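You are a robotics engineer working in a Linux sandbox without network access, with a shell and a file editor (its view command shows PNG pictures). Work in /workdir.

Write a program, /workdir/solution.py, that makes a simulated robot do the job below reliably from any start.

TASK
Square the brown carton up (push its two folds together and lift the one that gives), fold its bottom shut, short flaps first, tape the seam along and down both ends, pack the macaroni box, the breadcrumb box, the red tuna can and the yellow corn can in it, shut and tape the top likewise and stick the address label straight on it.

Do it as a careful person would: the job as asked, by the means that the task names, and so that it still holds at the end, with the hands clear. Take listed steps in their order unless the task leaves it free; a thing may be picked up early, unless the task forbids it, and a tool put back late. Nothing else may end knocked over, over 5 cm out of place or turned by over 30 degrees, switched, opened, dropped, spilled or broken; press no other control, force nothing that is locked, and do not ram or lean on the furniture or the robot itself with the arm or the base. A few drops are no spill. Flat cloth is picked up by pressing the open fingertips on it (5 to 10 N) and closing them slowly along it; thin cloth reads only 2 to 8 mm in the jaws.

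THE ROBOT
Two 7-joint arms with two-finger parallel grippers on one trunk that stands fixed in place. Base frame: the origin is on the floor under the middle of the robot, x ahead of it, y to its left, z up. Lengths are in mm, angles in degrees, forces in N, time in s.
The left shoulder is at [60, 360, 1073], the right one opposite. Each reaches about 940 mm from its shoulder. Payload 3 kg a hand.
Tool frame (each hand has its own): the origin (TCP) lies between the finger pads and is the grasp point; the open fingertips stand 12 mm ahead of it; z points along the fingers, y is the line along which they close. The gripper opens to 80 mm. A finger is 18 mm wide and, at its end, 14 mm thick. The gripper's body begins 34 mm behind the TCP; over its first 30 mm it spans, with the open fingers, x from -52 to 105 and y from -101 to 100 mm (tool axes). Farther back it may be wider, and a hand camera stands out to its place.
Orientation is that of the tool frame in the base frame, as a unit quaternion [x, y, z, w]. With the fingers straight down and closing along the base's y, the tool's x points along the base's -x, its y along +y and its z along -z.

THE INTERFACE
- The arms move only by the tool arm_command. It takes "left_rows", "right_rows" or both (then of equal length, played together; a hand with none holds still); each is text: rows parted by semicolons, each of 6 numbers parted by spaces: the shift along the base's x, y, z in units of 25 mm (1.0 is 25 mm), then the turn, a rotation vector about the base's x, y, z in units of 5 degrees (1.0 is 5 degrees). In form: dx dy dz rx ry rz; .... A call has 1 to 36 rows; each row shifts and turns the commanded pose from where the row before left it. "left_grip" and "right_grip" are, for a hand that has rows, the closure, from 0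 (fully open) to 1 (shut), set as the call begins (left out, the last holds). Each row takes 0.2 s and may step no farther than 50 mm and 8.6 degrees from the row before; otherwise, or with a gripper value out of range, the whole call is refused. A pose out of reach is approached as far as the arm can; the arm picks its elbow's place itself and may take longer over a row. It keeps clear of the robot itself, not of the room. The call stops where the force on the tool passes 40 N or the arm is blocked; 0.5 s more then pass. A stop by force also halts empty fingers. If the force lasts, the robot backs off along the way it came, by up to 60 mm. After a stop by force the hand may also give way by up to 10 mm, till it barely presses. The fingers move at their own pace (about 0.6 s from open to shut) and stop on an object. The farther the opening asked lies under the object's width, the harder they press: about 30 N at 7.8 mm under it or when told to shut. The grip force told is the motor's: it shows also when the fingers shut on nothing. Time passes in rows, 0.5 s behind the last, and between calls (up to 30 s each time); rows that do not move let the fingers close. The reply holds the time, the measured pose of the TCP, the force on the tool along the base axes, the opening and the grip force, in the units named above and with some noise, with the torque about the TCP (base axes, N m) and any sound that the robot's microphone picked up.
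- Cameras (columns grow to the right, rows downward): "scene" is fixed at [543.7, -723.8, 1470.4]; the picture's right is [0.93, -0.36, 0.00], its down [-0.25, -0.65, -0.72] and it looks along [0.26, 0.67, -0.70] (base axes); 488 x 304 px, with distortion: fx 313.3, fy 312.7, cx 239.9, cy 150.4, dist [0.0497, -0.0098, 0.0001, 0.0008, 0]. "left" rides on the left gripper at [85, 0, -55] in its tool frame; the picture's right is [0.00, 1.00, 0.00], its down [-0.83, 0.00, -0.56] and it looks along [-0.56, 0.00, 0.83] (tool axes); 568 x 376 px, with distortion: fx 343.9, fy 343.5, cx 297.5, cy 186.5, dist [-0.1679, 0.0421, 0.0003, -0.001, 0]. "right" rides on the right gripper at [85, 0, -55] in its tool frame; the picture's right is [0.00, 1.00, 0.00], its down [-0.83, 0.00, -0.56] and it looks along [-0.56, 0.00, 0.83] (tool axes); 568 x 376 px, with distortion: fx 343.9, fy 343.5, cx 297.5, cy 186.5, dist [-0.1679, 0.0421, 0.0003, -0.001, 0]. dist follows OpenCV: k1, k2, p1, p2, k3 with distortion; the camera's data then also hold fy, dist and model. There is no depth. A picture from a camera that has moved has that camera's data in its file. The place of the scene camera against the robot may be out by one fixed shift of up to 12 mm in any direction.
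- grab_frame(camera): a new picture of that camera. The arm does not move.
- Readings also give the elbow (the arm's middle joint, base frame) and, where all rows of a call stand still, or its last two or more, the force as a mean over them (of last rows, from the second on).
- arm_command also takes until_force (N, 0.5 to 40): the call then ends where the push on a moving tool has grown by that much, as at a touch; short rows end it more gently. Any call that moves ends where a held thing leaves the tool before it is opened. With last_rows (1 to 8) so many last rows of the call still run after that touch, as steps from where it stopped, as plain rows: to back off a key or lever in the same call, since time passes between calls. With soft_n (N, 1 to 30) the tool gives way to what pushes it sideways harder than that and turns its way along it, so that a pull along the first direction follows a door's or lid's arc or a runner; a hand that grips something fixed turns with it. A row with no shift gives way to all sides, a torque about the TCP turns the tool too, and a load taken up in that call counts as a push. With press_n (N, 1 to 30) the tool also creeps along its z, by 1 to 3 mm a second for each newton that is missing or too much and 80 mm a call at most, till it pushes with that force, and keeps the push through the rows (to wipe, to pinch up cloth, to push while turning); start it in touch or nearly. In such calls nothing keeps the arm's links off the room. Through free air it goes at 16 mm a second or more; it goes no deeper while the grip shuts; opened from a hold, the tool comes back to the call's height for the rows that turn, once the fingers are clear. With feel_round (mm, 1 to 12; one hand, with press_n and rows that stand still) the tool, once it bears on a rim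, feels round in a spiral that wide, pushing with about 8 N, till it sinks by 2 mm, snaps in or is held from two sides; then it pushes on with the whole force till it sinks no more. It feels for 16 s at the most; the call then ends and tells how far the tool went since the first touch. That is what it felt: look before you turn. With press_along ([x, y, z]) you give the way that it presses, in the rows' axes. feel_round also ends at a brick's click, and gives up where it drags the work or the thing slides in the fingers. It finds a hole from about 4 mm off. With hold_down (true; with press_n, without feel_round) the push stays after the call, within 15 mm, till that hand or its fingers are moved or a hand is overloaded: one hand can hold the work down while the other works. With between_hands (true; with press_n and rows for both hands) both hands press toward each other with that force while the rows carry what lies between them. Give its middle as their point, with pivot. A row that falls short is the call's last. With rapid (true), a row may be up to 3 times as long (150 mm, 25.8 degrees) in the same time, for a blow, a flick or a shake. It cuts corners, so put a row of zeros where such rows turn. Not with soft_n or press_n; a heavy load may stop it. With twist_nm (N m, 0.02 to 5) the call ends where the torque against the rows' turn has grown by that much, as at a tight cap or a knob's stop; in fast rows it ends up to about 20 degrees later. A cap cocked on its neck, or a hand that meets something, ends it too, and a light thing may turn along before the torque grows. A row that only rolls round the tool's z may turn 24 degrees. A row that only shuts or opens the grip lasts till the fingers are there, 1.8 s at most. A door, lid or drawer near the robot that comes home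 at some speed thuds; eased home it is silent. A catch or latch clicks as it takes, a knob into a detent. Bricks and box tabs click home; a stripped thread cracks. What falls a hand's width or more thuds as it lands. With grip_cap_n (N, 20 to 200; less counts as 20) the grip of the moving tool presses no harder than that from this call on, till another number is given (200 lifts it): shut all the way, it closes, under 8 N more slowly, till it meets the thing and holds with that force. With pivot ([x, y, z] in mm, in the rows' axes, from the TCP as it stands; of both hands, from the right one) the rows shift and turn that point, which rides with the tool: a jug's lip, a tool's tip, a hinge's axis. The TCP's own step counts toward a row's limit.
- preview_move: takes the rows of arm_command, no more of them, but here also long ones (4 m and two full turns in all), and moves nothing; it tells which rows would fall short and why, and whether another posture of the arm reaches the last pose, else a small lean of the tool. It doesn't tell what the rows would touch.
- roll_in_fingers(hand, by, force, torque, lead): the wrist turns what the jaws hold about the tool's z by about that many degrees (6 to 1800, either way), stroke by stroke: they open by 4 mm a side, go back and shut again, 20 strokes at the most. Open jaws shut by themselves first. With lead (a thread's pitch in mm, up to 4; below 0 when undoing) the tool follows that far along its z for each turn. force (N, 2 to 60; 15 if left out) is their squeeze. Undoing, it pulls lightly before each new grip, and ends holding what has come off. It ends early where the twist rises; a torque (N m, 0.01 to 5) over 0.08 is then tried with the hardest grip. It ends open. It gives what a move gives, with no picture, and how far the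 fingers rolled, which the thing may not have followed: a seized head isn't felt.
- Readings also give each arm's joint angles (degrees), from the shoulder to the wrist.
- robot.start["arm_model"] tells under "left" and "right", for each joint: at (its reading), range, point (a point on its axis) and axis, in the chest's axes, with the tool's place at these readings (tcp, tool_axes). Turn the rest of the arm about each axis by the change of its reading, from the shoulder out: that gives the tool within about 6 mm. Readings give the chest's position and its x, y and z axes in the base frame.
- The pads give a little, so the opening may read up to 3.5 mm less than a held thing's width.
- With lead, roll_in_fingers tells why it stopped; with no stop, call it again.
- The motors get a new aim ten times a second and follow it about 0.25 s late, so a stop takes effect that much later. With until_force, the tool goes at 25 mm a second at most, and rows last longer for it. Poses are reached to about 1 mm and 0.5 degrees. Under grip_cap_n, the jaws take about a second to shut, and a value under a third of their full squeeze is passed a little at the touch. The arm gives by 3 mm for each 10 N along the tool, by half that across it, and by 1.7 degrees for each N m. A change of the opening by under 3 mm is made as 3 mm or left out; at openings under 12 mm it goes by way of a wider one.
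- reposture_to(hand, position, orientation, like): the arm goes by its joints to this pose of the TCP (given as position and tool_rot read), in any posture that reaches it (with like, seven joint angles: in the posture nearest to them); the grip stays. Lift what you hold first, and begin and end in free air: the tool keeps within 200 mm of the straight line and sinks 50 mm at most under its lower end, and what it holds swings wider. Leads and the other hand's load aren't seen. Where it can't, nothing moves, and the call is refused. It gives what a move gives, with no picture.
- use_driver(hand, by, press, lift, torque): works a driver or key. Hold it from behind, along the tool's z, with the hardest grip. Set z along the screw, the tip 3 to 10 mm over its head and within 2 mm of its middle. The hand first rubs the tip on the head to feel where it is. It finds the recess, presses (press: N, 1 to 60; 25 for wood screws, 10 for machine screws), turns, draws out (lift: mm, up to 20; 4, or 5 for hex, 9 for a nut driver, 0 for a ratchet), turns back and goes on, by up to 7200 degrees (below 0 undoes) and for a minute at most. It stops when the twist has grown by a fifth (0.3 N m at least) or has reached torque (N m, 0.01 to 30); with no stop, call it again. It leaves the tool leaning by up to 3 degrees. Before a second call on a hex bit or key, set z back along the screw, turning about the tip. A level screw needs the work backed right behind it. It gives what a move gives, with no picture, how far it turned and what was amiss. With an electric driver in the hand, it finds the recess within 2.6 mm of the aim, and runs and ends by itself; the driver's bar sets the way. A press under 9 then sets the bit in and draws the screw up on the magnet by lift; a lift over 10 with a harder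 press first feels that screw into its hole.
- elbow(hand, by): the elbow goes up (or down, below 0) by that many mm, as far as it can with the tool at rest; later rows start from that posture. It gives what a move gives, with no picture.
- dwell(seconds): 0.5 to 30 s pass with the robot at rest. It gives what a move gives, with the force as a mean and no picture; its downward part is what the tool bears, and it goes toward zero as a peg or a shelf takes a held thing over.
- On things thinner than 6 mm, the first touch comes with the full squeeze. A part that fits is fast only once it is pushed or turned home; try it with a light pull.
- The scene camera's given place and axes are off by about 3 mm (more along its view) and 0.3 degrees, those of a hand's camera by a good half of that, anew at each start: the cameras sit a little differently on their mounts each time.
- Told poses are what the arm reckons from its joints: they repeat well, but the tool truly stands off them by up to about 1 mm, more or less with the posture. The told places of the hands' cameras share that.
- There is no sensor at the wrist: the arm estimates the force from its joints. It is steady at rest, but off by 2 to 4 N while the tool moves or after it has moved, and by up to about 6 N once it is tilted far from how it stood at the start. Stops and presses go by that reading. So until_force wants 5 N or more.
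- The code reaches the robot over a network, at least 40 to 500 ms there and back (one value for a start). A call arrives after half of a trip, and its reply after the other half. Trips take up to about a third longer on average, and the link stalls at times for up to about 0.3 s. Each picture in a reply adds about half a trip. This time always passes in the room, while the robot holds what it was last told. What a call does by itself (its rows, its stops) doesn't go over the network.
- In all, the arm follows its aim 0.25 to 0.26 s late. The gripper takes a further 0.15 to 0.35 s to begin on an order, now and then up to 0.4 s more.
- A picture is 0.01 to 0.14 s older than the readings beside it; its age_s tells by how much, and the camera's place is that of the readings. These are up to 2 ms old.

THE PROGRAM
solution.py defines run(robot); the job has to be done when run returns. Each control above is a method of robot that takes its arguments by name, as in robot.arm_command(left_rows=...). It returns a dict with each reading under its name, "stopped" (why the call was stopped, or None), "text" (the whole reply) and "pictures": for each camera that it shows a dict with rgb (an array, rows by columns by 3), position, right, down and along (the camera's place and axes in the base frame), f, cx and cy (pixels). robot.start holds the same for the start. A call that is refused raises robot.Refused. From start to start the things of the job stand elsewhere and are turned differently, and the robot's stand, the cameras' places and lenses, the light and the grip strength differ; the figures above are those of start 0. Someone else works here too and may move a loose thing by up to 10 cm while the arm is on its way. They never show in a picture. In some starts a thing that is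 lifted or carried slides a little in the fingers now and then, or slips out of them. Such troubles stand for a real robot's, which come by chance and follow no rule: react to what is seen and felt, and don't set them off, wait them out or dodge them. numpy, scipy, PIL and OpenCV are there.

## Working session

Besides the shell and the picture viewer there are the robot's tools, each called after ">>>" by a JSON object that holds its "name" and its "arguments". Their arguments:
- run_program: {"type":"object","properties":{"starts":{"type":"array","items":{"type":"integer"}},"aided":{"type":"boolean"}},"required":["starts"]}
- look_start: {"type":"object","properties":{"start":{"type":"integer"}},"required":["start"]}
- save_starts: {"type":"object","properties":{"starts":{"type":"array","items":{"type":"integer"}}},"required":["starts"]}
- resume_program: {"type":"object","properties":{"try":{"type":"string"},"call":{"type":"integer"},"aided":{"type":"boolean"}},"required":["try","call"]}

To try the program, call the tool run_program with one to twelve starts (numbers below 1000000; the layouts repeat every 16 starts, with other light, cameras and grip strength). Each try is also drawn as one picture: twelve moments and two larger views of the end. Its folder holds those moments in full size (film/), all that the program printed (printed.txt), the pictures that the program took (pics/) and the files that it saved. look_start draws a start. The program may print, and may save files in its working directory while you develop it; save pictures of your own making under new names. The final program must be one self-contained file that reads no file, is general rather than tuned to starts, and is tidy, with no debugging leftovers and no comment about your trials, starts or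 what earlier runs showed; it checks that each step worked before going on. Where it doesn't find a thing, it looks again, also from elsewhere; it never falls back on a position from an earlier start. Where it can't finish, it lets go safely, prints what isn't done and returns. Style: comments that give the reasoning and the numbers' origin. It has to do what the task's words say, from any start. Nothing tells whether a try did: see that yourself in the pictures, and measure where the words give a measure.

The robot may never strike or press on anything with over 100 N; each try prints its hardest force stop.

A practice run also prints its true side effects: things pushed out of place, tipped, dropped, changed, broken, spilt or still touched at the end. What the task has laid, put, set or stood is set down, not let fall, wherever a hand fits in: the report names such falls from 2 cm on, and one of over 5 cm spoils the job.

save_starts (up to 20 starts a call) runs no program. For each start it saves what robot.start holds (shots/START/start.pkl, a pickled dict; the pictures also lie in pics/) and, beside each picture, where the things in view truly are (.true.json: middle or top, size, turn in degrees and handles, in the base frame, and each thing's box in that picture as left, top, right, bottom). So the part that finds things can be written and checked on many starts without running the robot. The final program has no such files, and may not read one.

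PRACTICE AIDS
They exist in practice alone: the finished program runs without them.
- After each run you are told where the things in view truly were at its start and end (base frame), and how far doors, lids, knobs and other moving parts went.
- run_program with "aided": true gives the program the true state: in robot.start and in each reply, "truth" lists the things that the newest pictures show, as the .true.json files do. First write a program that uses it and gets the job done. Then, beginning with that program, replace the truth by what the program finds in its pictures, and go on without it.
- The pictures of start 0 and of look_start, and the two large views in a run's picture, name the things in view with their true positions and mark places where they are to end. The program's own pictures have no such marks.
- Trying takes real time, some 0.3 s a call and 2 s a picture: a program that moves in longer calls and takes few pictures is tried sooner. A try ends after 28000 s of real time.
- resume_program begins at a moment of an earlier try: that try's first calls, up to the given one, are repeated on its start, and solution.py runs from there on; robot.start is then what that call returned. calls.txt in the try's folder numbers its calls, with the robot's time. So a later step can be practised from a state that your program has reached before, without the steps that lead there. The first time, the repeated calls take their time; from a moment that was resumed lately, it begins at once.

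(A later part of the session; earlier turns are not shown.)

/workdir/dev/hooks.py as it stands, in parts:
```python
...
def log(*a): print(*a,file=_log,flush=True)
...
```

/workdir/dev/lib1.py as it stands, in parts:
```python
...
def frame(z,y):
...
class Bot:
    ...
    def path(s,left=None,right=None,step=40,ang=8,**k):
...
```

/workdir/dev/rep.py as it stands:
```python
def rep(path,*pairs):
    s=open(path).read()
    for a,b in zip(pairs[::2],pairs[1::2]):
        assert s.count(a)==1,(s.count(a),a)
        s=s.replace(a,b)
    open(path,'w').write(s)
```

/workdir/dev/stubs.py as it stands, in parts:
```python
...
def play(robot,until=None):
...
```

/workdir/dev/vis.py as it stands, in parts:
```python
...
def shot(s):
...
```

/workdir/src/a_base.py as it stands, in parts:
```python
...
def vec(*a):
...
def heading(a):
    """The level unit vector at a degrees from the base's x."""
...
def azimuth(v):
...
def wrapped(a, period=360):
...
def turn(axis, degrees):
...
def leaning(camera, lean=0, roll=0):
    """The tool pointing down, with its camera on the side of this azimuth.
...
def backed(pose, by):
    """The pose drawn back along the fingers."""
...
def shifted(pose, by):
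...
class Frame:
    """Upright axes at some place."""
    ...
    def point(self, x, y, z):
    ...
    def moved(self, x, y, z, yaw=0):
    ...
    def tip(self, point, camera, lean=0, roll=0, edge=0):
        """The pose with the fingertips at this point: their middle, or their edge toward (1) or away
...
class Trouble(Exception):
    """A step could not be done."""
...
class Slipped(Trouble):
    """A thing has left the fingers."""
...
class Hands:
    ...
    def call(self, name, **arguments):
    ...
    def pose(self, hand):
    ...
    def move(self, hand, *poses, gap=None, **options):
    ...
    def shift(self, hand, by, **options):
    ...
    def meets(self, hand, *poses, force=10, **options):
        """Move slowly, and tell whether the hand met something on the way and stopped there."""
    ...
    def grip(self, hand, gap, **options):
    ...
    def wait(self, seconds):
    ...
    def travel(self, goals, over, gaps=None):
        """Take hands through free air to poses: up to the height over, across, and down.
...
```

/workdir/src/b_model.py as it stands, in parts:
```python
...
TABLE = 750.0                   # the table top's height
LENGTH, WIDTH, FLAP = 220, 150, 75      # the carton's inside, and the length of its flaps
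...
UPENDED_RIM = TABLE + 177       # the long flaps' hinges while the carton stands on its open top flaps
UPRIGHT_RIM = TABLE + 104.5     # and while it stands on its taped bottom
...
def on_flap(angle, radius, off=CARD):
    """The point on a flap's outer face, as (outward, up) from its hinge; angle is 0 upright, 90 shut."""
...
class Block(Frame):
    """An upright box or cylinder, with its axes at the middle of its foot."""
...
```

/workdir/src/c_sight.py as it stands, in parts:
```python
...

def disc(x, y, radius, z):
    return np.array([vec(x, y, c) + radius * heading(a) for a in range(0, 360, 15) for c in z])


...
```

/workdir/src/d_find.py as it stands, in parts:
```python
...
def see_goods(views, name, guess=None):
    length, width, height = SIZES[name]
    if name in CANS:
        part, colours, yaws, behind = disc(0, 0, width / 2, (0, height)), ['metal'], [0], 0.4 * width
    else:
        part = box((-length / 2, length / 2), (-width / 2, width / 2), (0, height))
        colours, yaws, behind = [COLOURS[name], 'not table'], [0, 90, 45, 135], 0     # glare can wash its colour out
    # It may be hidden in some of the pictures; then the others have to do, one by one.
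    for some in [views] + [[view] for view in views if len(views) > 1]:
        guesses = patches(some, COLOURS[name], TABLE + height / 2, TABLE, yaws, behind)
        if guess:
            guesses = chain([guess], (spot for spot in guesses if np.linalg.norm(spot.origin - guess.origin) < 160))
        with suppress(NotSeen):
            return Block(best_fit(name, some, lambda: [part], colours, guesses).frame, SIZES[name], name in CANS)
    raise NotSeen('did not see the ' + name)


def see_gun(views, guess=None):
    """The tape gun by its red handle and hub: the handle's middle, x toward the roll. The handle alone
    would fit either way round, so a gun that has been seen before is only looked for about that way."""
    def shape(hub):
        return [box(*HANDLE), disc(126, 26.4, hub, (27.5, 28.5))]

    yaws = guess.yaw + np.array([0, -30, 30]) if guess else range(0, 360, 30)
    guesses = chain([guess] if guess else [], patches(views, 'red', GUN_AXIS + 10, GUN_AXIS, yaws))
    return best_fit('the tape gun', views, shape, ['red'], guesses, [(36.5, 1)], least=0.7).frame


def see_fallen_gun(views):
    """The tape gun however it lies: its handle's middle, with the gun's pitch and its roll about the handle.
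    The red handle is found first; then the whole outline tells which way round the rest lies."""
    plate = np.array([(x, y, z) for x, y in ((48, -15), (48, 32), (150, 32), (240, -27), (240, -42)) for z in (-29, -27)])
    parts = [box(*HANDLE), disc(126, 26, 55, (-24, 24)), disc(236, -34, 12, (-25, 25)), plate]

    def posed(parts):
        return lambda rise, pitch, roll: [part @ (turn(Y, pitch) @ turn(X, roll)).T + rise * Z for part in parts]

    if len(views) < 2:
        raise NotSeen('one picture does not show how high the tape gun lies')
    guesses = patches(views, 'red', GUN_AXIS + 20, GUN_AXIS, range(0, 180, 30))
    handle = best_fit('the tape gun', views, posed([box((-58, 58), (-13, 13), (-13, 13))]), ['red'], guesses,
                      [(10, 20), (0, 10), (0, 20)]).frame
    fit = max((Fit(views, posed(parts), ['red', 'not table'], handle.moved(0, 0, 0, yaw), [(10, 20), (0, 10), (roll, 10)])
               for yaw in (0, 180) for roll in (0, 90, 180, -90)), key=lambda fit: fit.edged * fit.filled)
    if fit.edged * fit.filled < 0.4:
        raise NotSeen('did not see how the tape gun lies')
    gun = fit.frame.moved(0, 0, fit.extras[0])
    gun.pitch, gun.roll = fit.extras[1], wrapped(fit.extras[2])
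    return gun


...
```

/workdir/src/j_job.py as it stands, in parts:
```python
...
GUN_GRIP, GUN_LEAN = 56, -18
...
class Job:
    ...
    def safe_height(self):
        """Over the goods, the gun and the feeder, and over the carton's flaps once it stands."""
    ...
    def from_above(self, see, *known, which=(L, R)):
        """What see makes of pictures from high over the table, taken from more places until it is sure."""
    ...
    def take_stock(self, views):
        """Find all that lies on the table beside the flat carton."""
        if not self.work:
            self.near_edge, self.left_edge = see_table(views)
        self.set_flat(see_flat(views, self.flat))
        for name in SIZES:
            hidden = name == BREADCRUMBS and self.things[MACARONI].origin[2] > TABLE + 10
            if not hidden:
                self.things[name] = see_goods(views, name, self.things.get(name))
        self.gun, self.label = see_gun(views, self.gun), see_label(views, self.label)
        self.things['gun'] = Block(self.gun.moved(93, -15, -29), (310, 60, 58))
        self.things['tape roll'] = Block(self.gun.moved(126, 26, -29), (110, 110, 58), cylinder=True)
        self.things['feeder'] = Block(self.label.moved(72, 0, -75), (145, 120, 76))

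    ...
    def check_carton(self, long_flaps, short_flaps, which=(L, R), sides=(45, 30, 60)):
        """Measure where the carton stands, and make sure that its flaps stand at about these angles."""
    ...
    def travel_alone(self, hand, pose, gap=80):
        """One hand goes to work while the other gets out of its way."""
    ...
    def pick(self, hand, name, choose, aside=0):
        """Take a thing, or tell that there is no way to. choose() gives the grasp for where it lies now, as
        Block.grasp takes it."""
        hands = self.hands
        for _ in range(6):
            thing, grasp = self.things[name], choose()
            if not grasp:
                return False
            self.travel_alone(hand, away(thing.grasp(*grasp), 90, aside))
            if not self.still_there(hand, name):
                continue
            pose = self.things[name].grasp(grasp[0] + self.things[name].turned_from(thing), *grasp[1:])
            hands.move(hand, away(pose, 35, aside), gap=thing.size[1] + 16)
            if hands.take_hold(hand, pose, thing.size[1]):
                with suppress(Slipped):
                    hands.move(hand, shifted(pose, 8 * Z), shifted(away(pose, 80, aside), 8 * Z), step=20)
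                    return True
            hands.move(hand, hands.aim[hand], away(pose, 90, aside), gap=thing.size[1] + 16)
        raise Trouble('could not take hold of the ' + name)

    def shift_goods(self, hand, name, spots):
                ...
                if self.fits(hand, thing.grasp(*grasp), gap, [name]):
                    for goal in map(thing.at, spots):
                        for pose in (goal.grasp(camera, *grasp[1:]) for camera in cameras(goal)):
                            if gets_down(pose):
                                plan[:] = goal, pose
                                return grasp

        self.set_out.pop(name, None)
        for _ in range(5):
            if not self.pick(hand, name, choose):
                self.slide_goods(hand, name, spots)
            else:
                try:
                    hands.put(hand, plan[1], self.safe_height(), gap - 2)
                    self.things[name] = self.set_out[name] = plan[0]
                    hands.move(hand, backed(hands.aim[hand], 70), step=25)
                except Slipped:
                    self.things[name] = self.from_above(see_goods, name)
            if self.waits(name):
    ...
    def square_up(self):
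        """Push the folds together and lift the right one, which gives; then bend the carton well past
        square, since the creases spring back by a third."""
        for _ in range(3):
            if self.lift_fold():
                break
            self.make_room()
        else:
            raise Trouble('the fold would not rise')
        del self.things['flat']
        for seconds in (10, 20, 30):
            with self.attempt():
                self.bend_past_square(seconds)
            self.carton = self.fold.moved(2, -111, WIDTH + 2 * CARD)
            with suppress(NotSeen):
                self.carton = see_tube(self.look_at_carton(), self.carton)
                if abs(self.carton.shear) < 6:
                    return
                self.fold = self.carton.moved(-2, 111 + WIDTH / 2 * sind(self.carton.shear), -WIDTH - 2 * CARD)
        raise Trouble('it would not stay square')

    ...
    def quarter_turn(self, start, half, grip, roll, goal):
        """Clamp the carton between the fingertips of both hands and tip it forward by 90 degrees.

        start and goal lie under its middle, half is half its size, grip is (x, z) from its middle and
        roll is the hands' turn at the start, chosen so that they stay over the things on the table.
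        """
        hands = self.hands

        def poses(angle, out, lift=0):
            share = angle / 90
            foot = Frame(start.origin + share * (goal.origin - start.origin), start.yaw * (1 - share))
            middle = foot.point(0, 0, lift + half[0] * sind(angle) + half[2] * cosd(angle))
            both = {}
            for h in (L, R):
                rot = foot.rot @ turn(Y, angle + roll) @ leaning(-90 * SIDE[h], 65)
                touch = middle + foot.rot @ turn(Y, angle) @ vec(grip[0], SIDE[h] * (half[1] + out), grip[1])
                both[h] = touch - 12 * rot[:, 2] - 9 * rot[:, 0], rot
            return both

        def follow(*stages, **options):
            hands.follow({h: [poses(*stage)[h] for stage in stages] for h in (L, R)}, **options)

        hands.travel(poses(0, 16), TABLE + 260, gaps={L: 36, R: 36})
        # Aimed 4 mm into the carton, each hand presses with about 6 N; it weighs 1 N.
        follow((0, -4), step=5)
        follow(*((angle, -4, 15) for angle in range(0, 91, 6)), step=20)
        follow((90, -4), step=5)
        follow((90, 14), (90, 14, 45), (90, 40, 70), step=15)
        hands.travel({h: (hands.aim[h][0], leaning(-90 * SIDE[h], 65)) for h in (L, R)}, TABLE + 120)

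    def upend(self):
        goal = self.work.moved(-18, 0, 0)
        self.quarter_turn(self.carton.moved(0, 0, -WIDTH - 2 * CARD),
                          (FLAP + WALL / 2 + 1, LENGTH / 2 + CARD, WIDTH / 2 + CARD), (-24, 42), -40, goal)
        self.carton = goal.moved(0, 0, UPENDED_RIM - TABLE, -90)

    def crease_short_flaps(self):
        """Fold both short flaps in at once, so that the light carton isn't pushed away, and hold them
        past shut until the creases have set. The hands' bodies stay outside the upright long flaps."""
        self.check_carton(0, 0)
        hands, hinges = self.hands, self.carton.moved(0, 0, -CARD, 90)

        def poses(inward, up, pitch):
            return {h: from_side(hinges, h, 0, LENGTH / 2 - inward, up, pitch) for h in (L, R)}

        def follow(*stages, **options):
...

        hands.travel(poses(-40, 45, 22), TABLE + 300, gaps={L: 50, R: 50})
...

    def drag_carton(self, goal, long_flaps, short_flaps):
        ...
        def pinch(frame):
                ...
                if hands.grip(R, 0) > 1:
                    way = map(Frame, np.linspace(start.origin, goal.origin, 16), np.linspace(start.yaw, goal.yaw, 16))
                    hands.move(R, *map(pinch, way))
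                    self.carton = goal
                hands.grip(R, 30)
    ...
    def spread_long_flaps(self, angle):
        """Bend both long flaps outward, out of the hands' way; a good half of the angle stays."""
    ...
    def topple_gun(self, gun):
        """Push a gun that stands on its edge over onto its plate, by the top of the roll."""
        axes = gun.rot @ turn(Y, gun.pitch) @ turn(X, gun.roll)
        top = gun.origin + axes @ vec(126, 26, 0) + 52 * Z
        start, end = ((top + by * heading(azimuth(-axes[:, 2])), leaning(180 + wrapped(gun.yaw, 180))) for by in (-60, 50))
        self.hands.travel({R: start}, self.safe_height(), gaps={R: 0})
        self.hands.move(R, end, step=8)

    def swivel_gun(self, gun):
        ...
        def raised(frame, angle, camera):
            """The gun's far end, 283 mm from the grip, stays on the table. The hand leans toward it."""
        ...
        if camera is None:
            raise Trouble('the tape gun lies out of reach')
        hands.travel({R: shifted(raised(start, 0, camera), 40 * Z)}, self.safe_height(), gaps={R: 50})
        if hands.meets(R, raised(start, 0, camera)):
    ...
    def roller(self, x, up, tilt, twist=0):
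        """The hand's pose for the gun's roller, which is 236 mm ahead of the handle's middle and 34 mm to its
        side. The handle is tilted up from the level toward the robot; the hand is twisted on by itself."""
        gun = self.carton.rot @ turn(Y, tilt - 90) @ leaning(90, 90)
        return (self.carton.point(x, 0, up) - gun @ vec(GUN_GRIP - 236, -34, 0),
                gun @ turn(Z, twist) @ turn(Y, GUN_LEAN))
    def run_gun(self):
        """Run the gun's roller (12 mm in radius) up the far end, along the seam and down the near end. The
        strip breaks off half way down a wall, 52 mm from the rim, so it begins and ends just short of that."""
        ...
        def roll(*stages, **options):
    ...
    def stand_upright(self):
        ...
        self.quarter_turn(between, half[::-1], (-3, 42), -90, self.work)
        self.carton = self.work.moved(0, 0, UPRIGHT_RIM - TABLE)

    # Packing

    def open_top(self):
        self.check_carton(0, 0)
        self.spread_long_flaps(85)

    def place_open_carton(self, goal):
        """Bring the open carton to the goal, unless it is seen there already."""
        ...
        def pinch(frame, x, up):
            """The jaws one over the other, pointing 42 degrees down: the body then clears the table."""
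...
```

```bash
cd /workdir; python3 - <<'E'
import sys; sys.path.insert(0,'dev')
from rep import rep
rep('src/j_job.py',
'''        for _ in range(5):
            gun = self.from_above(see_fallen_gun, which=[R])
''','''        for _ in range(6):
            gun = self.from_above(see_fallen_gun, which=[R])
''',
'''        axes = gun.rot @ turn(Y, gun.pitch) @ turn(X, gun.roll)
        top = gun.origin + axes @ vec(126, 26, 0) + 52 * Z
        start, end = ((top + by * heading(azimuth(-axes[:, 2])), leaning(180 + wrapped(gun.yaw, 180))) for by in (-60, 50))
        self.hands.travel({R: start}, self.safe_height(), gaps={R: 0})
        self.hands.move(R, end, step=8)
''','''        top, way = gun.origin + gun.axes @ ROLL + 52 * Z, heading(azimuth(-gun.axes[:, 2]))
        start, end = ((top + by * way, leaning(180 + wrapped(gun.yaw, 180))) for by in (-60, 50))
        self.hands.travel({R: start}, self.safe_height(), gaps={R: 0})
        self.hands.move(R, end, step=8)

    def slide_gun(self, gun):
        """Slide a gun that lies too near the carton, or too far out, back to its place by the top of the roll."""
        hands, top = self.hands, Frame(gun.origin + gun.axes @ ROLL + 26 * Z)
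        touches = (top.tip((0, 0, 0), *way) for way in ((-90, 0), (-90, 0, -20), (-45, 30), (0, 45)))
        touch = next(filter(self.fits_on_gun, touches), None)
        if touch is None:
            raise Trouble('the tape gun lies out of reach')
        hands.travel({R: shifted(touch, 25 * Z)}, self.safe_height(), gaps={R: 0})
        if hands.meets(R, shifted(touch, -25 * Z), force=8):
            hands.shift(R, -5 * Z)
            hands.shift(R, (self.gun_home.point(*ROLL) - top.origin) * (1, 1, 0), step=3)
''',
'''            raise Trouble('the tape gun lies out of reach')
        hands.travel({R: shifted(raised(start, 0, camera), 40 * Z)}''','''            return self.slide_gun(gun)
        hands.travel({R: shifted(raised(start, 0, camera), 40 * Z)}''',
"Block(self.gun.moved(126, 26, -29), (110, 110, 58), cylinder=True)","Block(self.gun.moved(*ROLL - 29 * Z), (110, 110, 58), cylinder=True)",
# checks at the end of the steps
'''        self.carton = goal.moved(0, 0, UPENDED_RIM - TABLE, -90)
''','''        self.carton = goal.moved(0, 0, UPENDED_RIM - TABLE, -90)
        self.check_carton(0, 0)
''',
'''        self.check_carton(0, 0)
        hands, hinges''','''        hands, hinges''',
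'''        self.carton = self.work.moved(0, 0, UPRIGHT_RIM - TABLE)

''','''        self.carton = self.work.moved(0, 0, UPRIGHT_RIM - TABLE)
        self.check_carton(0, 0)

''',
'''        self.check_carton(0, 0)
        self.spread_long_flaps(85)
''','''        self.spread_long_flaps(85)
        self.check_carton(-45, 0)
''',
'''        follow((90, -4), step=5)
''','''        follow((90, -4), step=5)
        if hands.pose(L)[0][1] - hands.pose(R)[0][1] < hands.aim[L][0][1] - hands.aim[R][0][1] + 3:
            raise Slipped('the carton was no longer between the hands')
''',
'''                    way = map(Frame, np.linspace(start.origin, goal.origin, 16), np.linspace(start.yaw, goal.yaw, 16))
                    hands.move(R, *map(pinch, way))
''','''                    # Turning shears it until the short flaps bind; turning back a little squares it again.
                    yaws = np.linspace(start.yaw, goal.yaw + (goal.yaw - start.yaw) / 25, 16)
                    hands.move(R, *map(pinch, map(Frame, np.linspace(start.origin, goal.origin, 16), yaws)), pinch(goal))
''')
rep('src/b_model.py','''x toward the roll
''','''x toward the roll
ROLL = vec(126, 26.4, 0)        # the middle of the roll of tape, 55 in radius
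''')
rep('src/d_find.py',"disc(126, 26.4, hub, (27.5, 28.5))","disc(ROLL, hub, (27.5, 28.5))",
"disc(126, 26, 55, (-24, 24)), disc(236, -34, 12, (-25, 25))","disc(ROLL, 55, (-24, 24)), disc(ROLLER, 12, (-25, 25))",
"disc(0, 0, width / 2, (0, height))","disc(vec(0, 0, 0), width / 2, (0, height))",
'''    gun.pitch, gun.roll = fit.extras[1], wrapped(fit.extras[2])
''','''    gun.pitch, gun.roll = fit.extras[1], wrapped(fit.extras[2])
    gun.axes = gun.rot @ turn(Y, gun.pitch) @ turn(X, gun.roll)
''')
rep('src/c_sight.py','''def disc(x, y, radius, z):
    return np.array([vec(x, y, c) + radius''','''def disc(middle, radius, z):
    return np.array([middle + c * Z + radius''')
rep('src/b_model.py','''55 in radius
''','''55 in radius
ROLLER = vec(236, -34, 0)       # and of the roller that presses the tape on, 12 in radius
''')
rep('src/j_job.py','''"""The hand's pose for the gun's roller, which is 236 mm ahead of the handle's middle and 34 mm to its
        side. The handle is tilted up from the level toward the robot; the hand is twisted on by itself."""''',
'''"""The hand's pose that puts the gun's roller at this place over the seam. The handle is tilted up
        from the level toward the robot; the hand is twisted on by itself."""''',
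"vec(GUN_GRIP - 236, -34, 0)","(ROLLER - GUN_GRIP * X) * (-1, 1, 1)" if 0 else "vec(GUN_GRIP - ROLLER[0], ROLLER[1], 0)",
"""Run the gun's roller (12 mm in radius) up""","""Run the gun's roller up""")
E
cat > dev/m3.py <<'E'
def run(robot): play(robot,6)
E
dev/b m3.py 77_123 s4; ls runs/077_start123/pics | head -5; sed -n 1,30p dev/vis.py
```

```text
077_start123 MARK s4 call 73 real 244
000_left.json
000_left.png
000_right.json
000_right.png
000_scene.json
import sys,glob,json,pickle,os,time
os.chdir('/workdir'); sys.path.insert(0,'dev')
exec(''.join(open(f).read()+'\n' for f in sorted(glob.glob('src/[a-y]*.py'))))
from cam import load
np.set_printoptions(precision=1,suppress=True,linewidth=200)
def mkview(f,eyes,gap=80):
    c=load(f); h=f[:-4].split('_')[-1] if f.endswith('png') else f.split('_')[-1]; r={'pictures':{h:c}}
    for k in (L,R): r[k+'_position']=[0,0,3000]; r[k+'_tool_rot']=[0,1,0,0]; r[k+'_finger_gap']=gap
    if h!='scene':
        y=c['right']; x=-0.8288*c['down']-0.5595*c['along']; x/=np.linalg.norm(x); rot=np.column_stack([x,y,np.cross(x,y)])
        r[h+'_position']=c['position']-rot@CAMERA; r[h+'_tool_rot']=Rotation.from_matrix(rot).as_quat()
    H=Hands.__new__(Hands); H.last=r
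    return eyes.view(c,h,H)
def draw(v,fits,scale=1,crop=False):
    im=np.ascontiguousarray(np.uint8(v.rgb[:,:,::-1])); im[v.open==0]=im[v.open==0]//2+[60,0,60]
    im=cv2.resize(im,None,fx=scale,fy=scale,interpolation=cv2.INTER_CUBIC); allp=[]
    for f in fits:
        w,p,n=v.silhouette(f.parts(f.values))
        if not len(p): continue
        e,ok,fl=v.edges(f.colours,p,n,2); allp.append(p)
        for q,o in zip(p,ok): cv2.circle(im,tuple(int(t) for t in (q+0.5)*scale),1,(255,255,0) if o else (0,0,255),-1)
    return im
def sheet(ims,cols,out='/tmp/m.png'):
    H=max(i.shape[0] for i in ims); W=max(i.shape[1] for i in ims); M=np.zeros((-(-len(ims)//cols)*H,cols*W,3),np.uint8)
    for k,im in enumerate(ims): M[k//cols*H:k//cols*H+im.shape[0],k%cols*W:k%cols*W+im.shape[1]]=im
    cv2.imwrite(out,M)
def shot(s):
    T={}
    for f in glob.glob(f'shots/{s}/pics/*.true.json'):
        d=json.load(open(f)); d=d if isinstance(d,list) else d.get('things',d)
```

>>> {"name": "resume_program", "arguments": {"try": "077_start123", "call": 73, "aided": true}}

```text
start 123: the program ran to its end; ended at 355 s after 66 calls; force stops 0; side effects: none; picture: runs/078_start123/film.png
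truly, at the start (base frame, mm): brown carton middle [723.0, -125.0, 752.0], turned -90.0 degrees; macaroni box middle [917.0, -98.0, 770.0], turned 162.0 degrees; brown carton inside top [678.0, -125.0, 828.0], turned -90.0 degrees; breadcrumb box middle [922.0, -239.0, 767.0], turned 145.0 degrees; red tuna can middle [578.0, 109.0, 769.0], turned 2.0 degrees; yellow corn can middle [645.0, 199.0, 771.0], turned 38.0 degrees; address label middle [848.0, 145.0, 825.0], turned -90.0 degrees; brown carton back bottom flap middle [634.0, -275.0, 761.0], turned to 0.0 degrees (shut 90.0, open 0.0); brown carton right bottom flap middle [638.0, -310.0, 754.0], turned to -0.0 degrees (shut 90.0, open 0.0); brown carton back wall middle [723.0, -275.0, 761.0], turned to 178.0 degrees (shut 90.0, open 0.0); brown carton right wall middle [723.0, -310.0, 754.0], turned to 2.0 degrees (shut 90.0, open 0.0); brown carton front bottom flap middle [634.0, -125.0, 752.0], turned to 0.0 degrees (shut 90.0, open 0.0); brown carton left bottom flap middle [638.0, -90.0, 758.0], turned to 0.0 degrees (shut 90.0, open 0.0); brown carton back top flap middle [812.0, -275.0, 761.0], turned to 0.0 degrees (shut 90.0, open 0.0); brown carton left wall middle [723.0, -90.0, 758.0], turned to 2.0 degrees (shut 90.0, open 0.0); red tape gun middle [747.0, -496.0, 779.0], turned 10.0 degrees
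truly, at the end (base frame, mm): brown carton middle [669.0, -200.0, 876.0], turned 0.0 degrees; macaroni box middle [834.0, -264.0, 804.0], turned -97.0 degrees; brown carton inside top [669.0, -124.0, 921.0], turned 0.0 degrees; breadcrumb box middle [824.0, -269.0, 767.0], turned -90.0 degrees; red tuna can middle [578.0, 109.0, 769.0], turned 2.0 degrees; yellow corn can middle [645.0, 199.0, 771.0], turned 38.0 degrees; address label middle [848.0, 145.0, 825.0], turned -90.0 degrees; brown carton left bottom flap middle [598.0, -125.0, 923.0], turned to 90.0 degrees (shut 90.0, open 0.0); brown carton left wall middle [560.0, -124.0, 876.0], turned to 87.4 degrees (shut 90.0, open 0.0); brown carton front bottom flap middle [669.0, -162.0, 927.0], turned to 90.2 degrees (shut 90.0, open 0.0); brown carton back bottom flap middle [675.0, -85.0, 927.0], turned to 90.3 degrees (shut 90.0, open 0.0); brown carton left top flap middle [560.0, -124.0, 792.0], turned to -0.0 degrees (shut 90.0, open 0.0); brown carton back wall middle [675.0, -47.0, 876.0], turned to 92.6 degrees (shut 90.0, open 0.0); brown carton right bottom flap middle [746.0, -122.0, 923.0], turned to 90.0 degrees (shut 90.0, open 0.0); brown carton front top flap middle [669.0, -200.0, 788.0], turned to 0.5 degrees (shut 90.0, open 0.0); brown carton back top flap middle [675.0, -48.0, 788.0], turned to 1.2 degrees (shut 90.0, open 0.0)
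truly, parts that move: brown carton back bottom flap turns from 90 (shut) to 0 (open) degrees: 0 at the start, -61.8 to 90.3 on the way, 90.3 at the end; brown carton right bottom flap turns from 90 (shut) to 0 (open) degrees: -0 at the start, -0.6 to 128.2 on the way, 90 at the end; brown carton back wall turns from 90 (shut) to 0 (open) degrees: 178 at the start, 45 to 178 on the way, 92.6 at the end; brown carton right wall turns from 90 (shut) to 0 (open) degrees: 2 at the start, 2 to 135 on the way, 87.4 at the end; brown carton front bottom flap turns from 90 (shut) to 0 (open) degrees: 0 at the start, -64.3 to 90.3 on the way, 90.2 at the end; brown carton left bottom flap turns from 90 (shut) to 0 (open) degrees: 0 at the start, 0 to 123.6 on the way, 90 at the end; brown carton back top flap turns from 90 (shut) to 0 (open) degrees: 0 at the start, 0 to 1.6 on the way, 1.2 at the end; brown carton left wall turns from 90 (shut) to 0 (open) degrees: 2 at the start, 2 to 135 on the way, 87.4 at the end
```

```bash
cd /workdir; grep -E "^STEP|TRUTH" runs/078*/log.txt | sed -E 's/^STEP ([0-9]+).*/|\1:/; /TRUTH/{s/.*left W (-?[0-9]+)@.*/\1/; /TRUTH/d}' | uniq | tr '\n' ' '; grep "SEE carton\|drag_" runs/078*/log.txt | sed 's/ q [-0-9 ]*/ /' | cut -c1-130
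```

```text
|4: 90 87 |5: 88 |6: 87 SEE carton  [ 648. -117.  927.] y-90.1 [-1.4  0.  84.7 75.6  0.7] q0.96/0.99/381 ERR [1. 3. 0.] -0.1
#78 t200 r drag_cart:1371 e1.2/0.4 571.7 -117.6 980.6 F 0.6 0.1 2.1 T -0.01 0.10 -0.06 g30.1 
#79 t202 r drag_cart:1372 e1.1/0.4 571.8 -117.5 980.4 F 0.8 0.0 2.0 T 0.00 0.12 -0.04 g3.1 
#80 t206 r drag_cart:1375 e1.4/0.2 666.2 -201.6 980.6 F 0.1 -0.3 1.6 T -0.05 0.14 0.10 g3.1 
#81 t207 r drag_cart:1377 e1.4/0.2 666.1 -201.6 980.6 F -0.1 -0.4 1.6 T -0.05 0.16 0.09 g30.1 
#82 t208 r drag_cart:1378 e1.2/0.2 666.2 -201.6 1040.2 F -1.7 1.3 1.5 T -0.06 -0.08 -0.01 g30.1 
SEE carton  [ 671.  -122.8  927. ] y-0.4 [-0.8  0.4 78.5 77.   2.5] q0.93/0.99/380 ERR [0.5 2.2 0. ] -0.4
SEE carton  [ 671.1 -121.8  927. ] y-0.7 [-33.4 -32.8  80.4  77.    1.9] q0.94/0.99/414 ERR [0.6 2.2 0. ] -0.7
SEE carton  [ 672.6 -120.8  927. ] y0.1 [76.7 90.  81.8 85.5  3.1] q0.94/0.98/175 ERR [2.1 4.2 0. ] 0.1
SEE carton  [ 672.4 -120.9  927. ] y0.1 [83.4 86.7 81.  90.   2.4] q0.97/0.99/416 ERR [0.4 2.6 0. ] 0.1
```

```bash
cd /workdir; cat > dev/m4.py <<'E'
def run(robot):
    job=play(robot,4); h=job.hands
    def pinch(frame): 
        out, up = on_flap(0, 41, 2); return frame.tip((0, -WIDTH / 2 - out, up), 180, 0, 0)
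    def sh(tag):
        h.call('grab_frame',camera='scene'); t=[t for t in h.shot['truth'] if 'wall' in t['name']]; log('SHEAR',tag,[(x['name'][13:],x['now']) for x in t])
    c=job.carton
    job.travel_alone(R, backed(pinch(c), 60), gap=30); h.move(R,pinch(c)); h.grip(R,0); sh('grip')
    for a in (-2,-4,-6,-10,-20):
        h.move(R,pinch(c.moved(0,0,0,a)),swing=2); sh(a)
    h.grip(R,30); sh('open'); h.wait(10); sh('10s'); h.grip(R,0)
    for a in (-18,-16,-14,-10,0):
        h.move(R,pinch(c.moved(0,0,0,a)),swing=2); sh(a)
    h.move(R,pinch(c.moved(0,0,25,0)),step=5); sh('lift'); h.wait(5); sh('lift'); h.move(R,pinch(c),step=5); sh('down'); h.grip(R,30); sh('open')
E
dev/b m4.py 77_123 s4
```

```text
077_start123 MARK s4 call 73 real 244
```

>>> {"name": "resume_program", "arguments": {"try": "077_start123", "call": 73, "aided": true}}

```text
start 123: the program ran to its end; ended at 250 s after 49 calls; force stops 0; side effects: none; picture: runs/079_start123/film.png
truly, at the start (base frame, mm): brown carton middle [723.0, -125.0, 752.0], turned -90.0 degrees; macaroni box middle [917.0, -98.0, 770.0], turned 162.0 degrees; brown carton inside top [678.0, -125.0, 828.0], turned -90.0 degrees; breadcrumb box middle [922.0, -239.0, 767.0], turned 145.0 degrees; red tuna can middle [578.0, 109.0, 769.0], turned 2.0 degrees; yellow corn can middle [645.0, 199.0, 771.0], turned 38.0 degrees; address label middle [848.0, 145.0, 825.0], turned -90.0 degrees; brown carton back bottom flap middle [634.0, -275.0, 761.0], turned to 0.0 degrees (shut 90.0, open 0.0); brown carton right bottom flap middle [638.0, -310.0, 754.0], turned to -0.0 degrees (shut 90.0, open 0.0); brown carton back wall middle [723.0, -275.0, 761.0], turned to 178.0 degrees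 (shut 90.0, open 0.0); brown carton right wall middle [723.0, -310.0, 754.0], turned to 2.0 degrees (shut 90.0, open 0.0); brown carton front bottom flap middle [634.0, -125.0, 752.0], turned to 0.0 degrees (shut 90.0, open 0.0); brown carton left bottom flap middle [638.0, -90.0, 758.0], turned to 0.0 degrees (shut 90.0, open 0.0); brown carton back top flap middle [812.0, -275.0, 761.0], turned to 0.0 degrees (shut 90.0, open 0.0); brown carton left wall middle [723.0, -90.0, 758.0], turned to 2.0 degrees (shut 90.0, open 0.0); red tape gun middle [747.0, -496.0, 779.0], turned 10.0 degrees
truly, at the end (base frame, mm): brown carton middle [668.0, -202.0, 876.0], turned 0.0 degrees; macaroni box middle [834.0, -264.0, 804.0], turned -97.0 degrees; brown carton inside top [668.0, -125.0, 921.0], turned 0.0 degrees; breadcrumb box middle [824.0, -269.0, 767.0], turned -90.0 degrees; red tuna can middle [578.0, 109.0, 769.0], turned 2.0 degrees; yellow corn can middle [645.0, 199.0, 771.0], turned 38.0 degrees; address label middle [848.0, 145.0, 825.0], turned -90.0 degrees; brown carton front bottom flap middle [668.0, -202.0, 965.0], turned to 0.1 degrees (shut 90.0, open 0.0); brown carton left bottom flap middle [596.0, -126.0, 934.0], turned to 74.2 degrees (shut 90.0, open 0.0); brown carton right bottom flap middle [746.0, -124.0, 932.0], turned to 77.2 degrees (shut 90.0, open 0.0); brown carton back bottom flap middle [675.0, -48.0, 965.0], turned to 0.0 degrees (shut 90.0, open 0.0); brown carton left wall middle [560.0, -124.0, 876.0], turned to 87.4 degrees (shut 90.0, open 0.0); brown carton right wall middle [783.0, -126.0, 876.0], turned to 87.4 degrees (shut 90.0, open 0.0); brown carton back wall middle [675.0, -48.0, 876.0], turned to 92.6 degrees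 (shut 90.0, open 0.0); brown carton front top flap middle [668.0, -202.0, 788.0], turned to 0.1 degrees (shut 90.0, open 0.0); brown carton left top flap middle [560.0, -124.0, 792.0], turned to -0.0 degrees (shut 90.0, open 0.0)
truly, parts that move: brown carton back bottom flap turns from 90 (shut) to 0 (open) degrees: 0 at the start, 0 to 0 on the way, 0 at the end; brown carton right bottom flap turns from 90 (shut) to 0 (open) degrees: -0 at the start, -0 to 77.4 on the way, 77.2 at the end; brown carton back wall turns from 90 (shut) to 0 (open) degrees: 178 at the start, 90.4 to 178 on the way, 92.6 at the end; brown carton right wall turns from 90 (shut) to 0 (open) degrees: 2 at the start, 2 to 89.6 on the way, 87.4 at the end; brown carton front bottom flap turns from 90 (shut) to 0 (open) degrees: 0 at the start, -1.9 to 0.3 on the way, 0.1 at the end; brown carton left bottom flap turns from 90 (shut) to 0 (open) degrees: 0 at the start, 0 to 74.4 on the way, 74.2 at the end; brown carton back top flap turns from 90 (shut) to 0 (open) degrees: 0 at the start, 0 to 0 on the way, 0 at the end; brown carton left wall turns from 90 (shut) to 0 (open) degrees: 2 at the start, 2 to 89.6 on the way, 87.4 at the end
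```

```bash
cd /workdir; grep SHEAR runs/079*/log.txt | cut -c1-70
```

```text
SHEAR grip [('left wall', 87.4), ('right wall', 87.4), ('back wall', 9
SHEAR -2 [('left wall', 87.4), ('right wall', 87.4), ('back wall', 92.
SHEAR -4 [('left wall', 87.4), ('right wall', 87.4), ('back wall', 92.
SHEAR -6 [('left wall', 87.4), ('right wall', 87.4), ('back wall', 92.
SHEAR -10 [('left wall', 87.4), ('right wall', 87.4), ('back wall', 92
SHEAR -20 [('left wall', 87.4), ('right wall', 87.4), ('back wall', 92
SHEAR open [('left wall', 87.4), ('right wall', 87.4), ('back wall', 9
SHEAR 10s [('left wall', 87.4), ('right wall', 87.4), ('back wall', 92
SHEAR -18 [('left wall', 87.4), ('right wall', 87.4), ('back wall', 92
SHEAR -16 [('left wall', 87.4), ('right wall', 87.4), ('back wall', 92
SHEAR -14 [('left wall', 87.4), ('right wall', 87.4), ('back wall', 92
SHEAR -10 [('left wall', 87.4), ('right wall', 87.4), ('back wall', 92
SHEAR 0 [('left wall', 87.4), ('right wall', 87.4), ('back wall', 92.6
SHEAR lift [('left wall', 87.4), ('right wall', 87.4), ('back wall', 9
SHEAR lift [('left wall', 87.4), ('right wall', 87.4), ('back wall', 9
SHEAR down [('left wall', 87.4), ('right wall', 87.4), ('back wall', 9
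SHEAR open [('left wall', 87.4), ('right wall', 87.4), ('back wall', 9
```

```bash
cd /workdir; python3 - <<'E'
import sys; sys.path.insert(0,'dev')
from rep import rep
rep('src/j_job.py',
'''                    # Turning shears it until the short flaps bind; turning back a little squares it again.
                    yaws = np.linspace(start.yaw, goal.yaw + (goal.yaw - start.yaw) / 25, 16)
                    hands.move(R, *map(pinch, map(Frame, np.linspace(start.origin, goal.origin, 16), yaws)), pinch(goal))
''','''                    way = map(Frame, np.linspace(start.origin, goal.origin, 16), np.linspace(start.yaw, goal.yaw, 16))
                    hands.move(R, *map(pinch, way))
''',"for seconds in (10, 20, 30):","for seconds in (20, 25, 30):")
E
cat > dev/m4.py <<'E'
def run(robot): play(robot,4)
E
dev/b m4.py 77_123 s1
```

```text
077_start123 MARK s1 call 39 real 97
```

>>> {"name": "resume_program", "arguments": {"try": "077_start123", "call": 39, "aided": true}}

```text
start 123: the program ran to its end; ended at 220 s after 46 calls; force stops 0; side effects: none; picture: runs/080_start123/film.png
truly, at the start (base frame, mm): brown carton middle [723.0, -125.0, 752.0], turned -90.0 degrees; macaroni box middle [917.0, -98.0, 770.0], turned 162.0 degrees; brown carton inside top [678.0, -125.0, 828.0], turned -90.0 degrees; breadcrumb box middle [922.0, -239.0, 767.0], turned 145.0 degrees; red tuna can middle [578.0, 109.0, 769.0], turned 2.0 degrees; yellow corn can middle [645.0, 199.0, 771.0], turned 38.0 degrees; address label middle [848.0, 145.0, 825.0], turned -90.0 degrees; brown carton back bottom flap middle [634.0, -275.0, 761.0], turned to 0.0 degrees (shut 90.0, open 0.0); brown carton right bottom flap middle [638.0, -310.0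, 754.0], turned to -0.0 degrees (shut 90.0, open 0.0); brown carton back wall middle [723.0, -275.0, 761.0], turned to 178.0 degrees (shut 90.0, open 0.0); brown carton right wall middle [723.0, -310.0, 754.0], turned to 2.0 degrees (shut 90.0, open 0.0); brown carton front bottom flap middle [634.0, -125.0, 752.0], turned to 0.0 degrees (shut 90.0, open 0.0); brown carton left bottom flap middle [638.0, -90.0, 758.0], turned to 0.0 degrees (shut 90.0, open 0.0); brown carton back top flap middle [812.0, -275.0, 761.0], turned to 0.0 degrees (shut 90.0, open 0.0); brown carton left wall middle [723.0, -90.0, 758.0], turned to 2.0 degrees (shut 90.0, open 0.0); red tape gun middle [747.0, -496.0, 779.0], turned 10.0 degrees
truly, at the end (base frame, mm): brown carton middle [668.0, -201.0, 876.0], turned 0.0 degrees; macaroni box middle [834.0, -264.0, 804.0], turned -85.0 degrees; brown carton inside top [668.0, -124.0, 921.0], turned 0.0 degrees; breadcrumb box middle [824.0, -269.0, 767.0], turned -90.0 degrees; red tuna can middle [578.0, 109.0, 769.0], turned 2.0 degrees; yellow corn can middle [645.0, 199.0, 771.0], turned 38.0 degrees; address label middle [848.0, 145.0, 825.0], turned -90.0 degrees; brown carton front bottom flap middle [668.0, -201.0, 965.0], turned to 0.3 degrees (shut 90.0, open 0.0); brown carton back bottom flap middle [674.0, -48.0, 965.0], turned to 0.0 degrees (shut 90.0, open 0.0); brown carton left bottom flap middle [595.0, -126.0, 936.0], turned to 70.9 degrees (shut 90.0, open 0.0); brown carton left wall middle [559.0, -124.0, 876.0], turned to 87.4 degrees (shut 90.0, open 0.0); brown carton back wall middle [674.0, -48.0, 876.0], turned to 92.6 degrees (shut 90.0, open 0.0); brown carton right bottom flap middle [746.0, -123.0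, 931.0], turned to 77.6 degrees (shut 90.0, open 0.0); brown carton left top flap middle [559.0, -124.0, 792.0], turned to -0.0 degrees (shut 90.0, open 0.0); brown carton right wall middle [783.0, -124.0, 876.0], turned to 87.4 degrees (shut 90.0, open 0.0); brown carton front top flap middle [668.0, -201.0, 788.0], turned to 0.4 degrees (shut 90.0, open 0.0)
truly, parts that move: brown carton back bottom flap turns from 90 (shut) to 0 (open) degrees: 0 at the start, 0 to 0 on the way, 0 at the end; brown carton right bottom flap turns from 90 (shut) to 0 (open) degrees: -0 at the start, -0.3 to 128.6 on the way, 77.6 at the end; brown carton back wall turns from 90 (shut) to 0 (open) degrees: 178 at the start, 45 to 178 on the way, 92.6 at the end; brown carton right wall turns from 90 (shut) to 0 (open) degrees: 2 at the start, 2 to 135 on the way, 87.4 at the end; brown carton front bottom flap turns from 90 (shut) to 0 (open) degrees: 0 at the start, -0.1 to 0.3 on the way, 0.3 at the end; brown carton left bottom flap turns from 90 (shut) to 0 (open) degrees: 0 at the start, 0 to 118.2 on the way, 70.9 at the end; brown carton back top flap turns from 90 (shut) to 0 (open) degrees: 0 at the start, 0 to 1.2 on the way, 1.2 at the end; brown carton left wall turns from 90 (shut) to 0 (open) degrees: 2 at the start, 2 to 135 on the way, 87.4 at the end
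```

```bash
cd /workdir; grep -E "^STEP|TRUTH" runs/080*/log.txt | sed -E 's/^STEP ([0-9]+).*/|\1:/; /TRUTH/{s/.*left W (-?[0-9]+)@.*/\1/; /TRUTH/d}' | uniq | tr '\n' ' '; grep "SEE carton\|SEE tube\|bend_past\|quarter" runs/080*/log.txt | sed 's/ q [-0-9 ]*/ /; s/ T [-0-9. ]* g/ g/' | cut -c1-120
```

```text
|1: 92 |2: 88 |3: |4: 89 87 #48 t101 l bend_past:1290 e1.5/0.3 505.3 -167.3 772.0 F -1.4 1.2 -0.9 g59.8 
#48 t101 r bend_past:1290 e0.2/0.2 671.6 -396.0 792.0 F -2.2 -0.2 2.6 g47.9 
#49 t102 l bend_past:1291 e0.4/0.3 549.4 -165.3 770.0 F -1.1 -1.7 -1.5 g59.8 
#50 t103 l bend_past:1292 e4.9/0.4 550.2 -165.4 766.2 F -2.2 3.5 12.2 g59.8 
#51 t108 r bend_past:1293 e6.9/0.4 667.3 -149.5 865.0 F -5.0 -10.0 13.2 g47.9 
#53 t132 r bend_past:1295 e1.2/0.1 669.5 -321.4 880.7 F -0.3 -0.5 1.7 g47.9 
#54 t133 l bend_past:1296 e1.3/0.3 496.9 -165.2 770.5 F -0.3 1.3 -1.4 g59.8 
SEE tube  [ 669.1 -117.6  906.8] y1.3 [-2.9] q0.96/0.98/442 ERR [-0.9  3.4  0. ] -89.7
#60 t149 l quarter_t:1320 e1.3/0.2 644.1 26.5 866.9 F -2.0 -0.7 -1.2 g36.4 
#60 t149 r quarter_t:1320 e1.4/0.1 651.2 -263.0 868.6 F -2.2 -2.0 2.1 g35.7 
#61 t150 l quarter_t:1322 e4.7/0.2 645.3 10.6 868.2 F -0.6 8.5 0.9 g36.8 
#61 t150 r quarter_t:1322 e5.0/0.4 649.8 -247.1 867.8 F -1.4 -11.6 2.1 g35.7 
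#62 t154 l quarter_t:1323 e5.0/0.1 688.9 5.5 913.9 F 0.1 6.9 0.8 g36.4 
#62 t154 r quarter_t:1323 e3.8/0.4 687.3 -251.3 913.5 F -0.8 -7.2 3.6 g35.7 
#63 t155 l quarter_t:1324 e5.5/0.2 689.3 5.9 898.2 F -2.4 8.8 1.7 g36.4 
#63 t155 r quarter_t:1324 e4.4/0.3 688.3 -250.9 901.2 F -1.2 -7.2 9.1 g35.7 
#64 t157 l quarter_t:1327 e0.9/0.1 687.2 44.5 967.8 F -0.9 -2.1 -1.5 g36.4 
#64 t157 r quarter_t:1327 e0.9/0.3 687.7 -290.9 967.8 F -1.3 -2.7 3.1 g35.7 
#65 t160 l quarter_t:1328 e0.2/0.3 687.7 44.7 968.3 F -1.6 -2.9 -1.4 g36.4 
#65 t160 r quarter_t:1328 e0.6/0.2 687.0 -291.5 968.4 F -2.1 -3.0 4.0 g35.7 
SEE carton  [ 648.  -120.2  927. ] y-89.6 [-2.1  0.9 -0.7 -1.3  1.9] q0.93/0.99/374 ERR [-0.   2.8  0. ] -0.6
SEE carton  [ 648.3 -114.   927. ] y-89.1 [-1.6  0.3 86.4 74.2  1. ] q0.96/0.99/381 ERR [0.3 3.  0. ] -0.1
SEE carton  [ 671.3 -121.6  927. ] y-0.6 [-0.5  0.5 81.  77.   2.4] q0.93/0.99/380 ERR [0.3 2.9 0. ] -0.6
```

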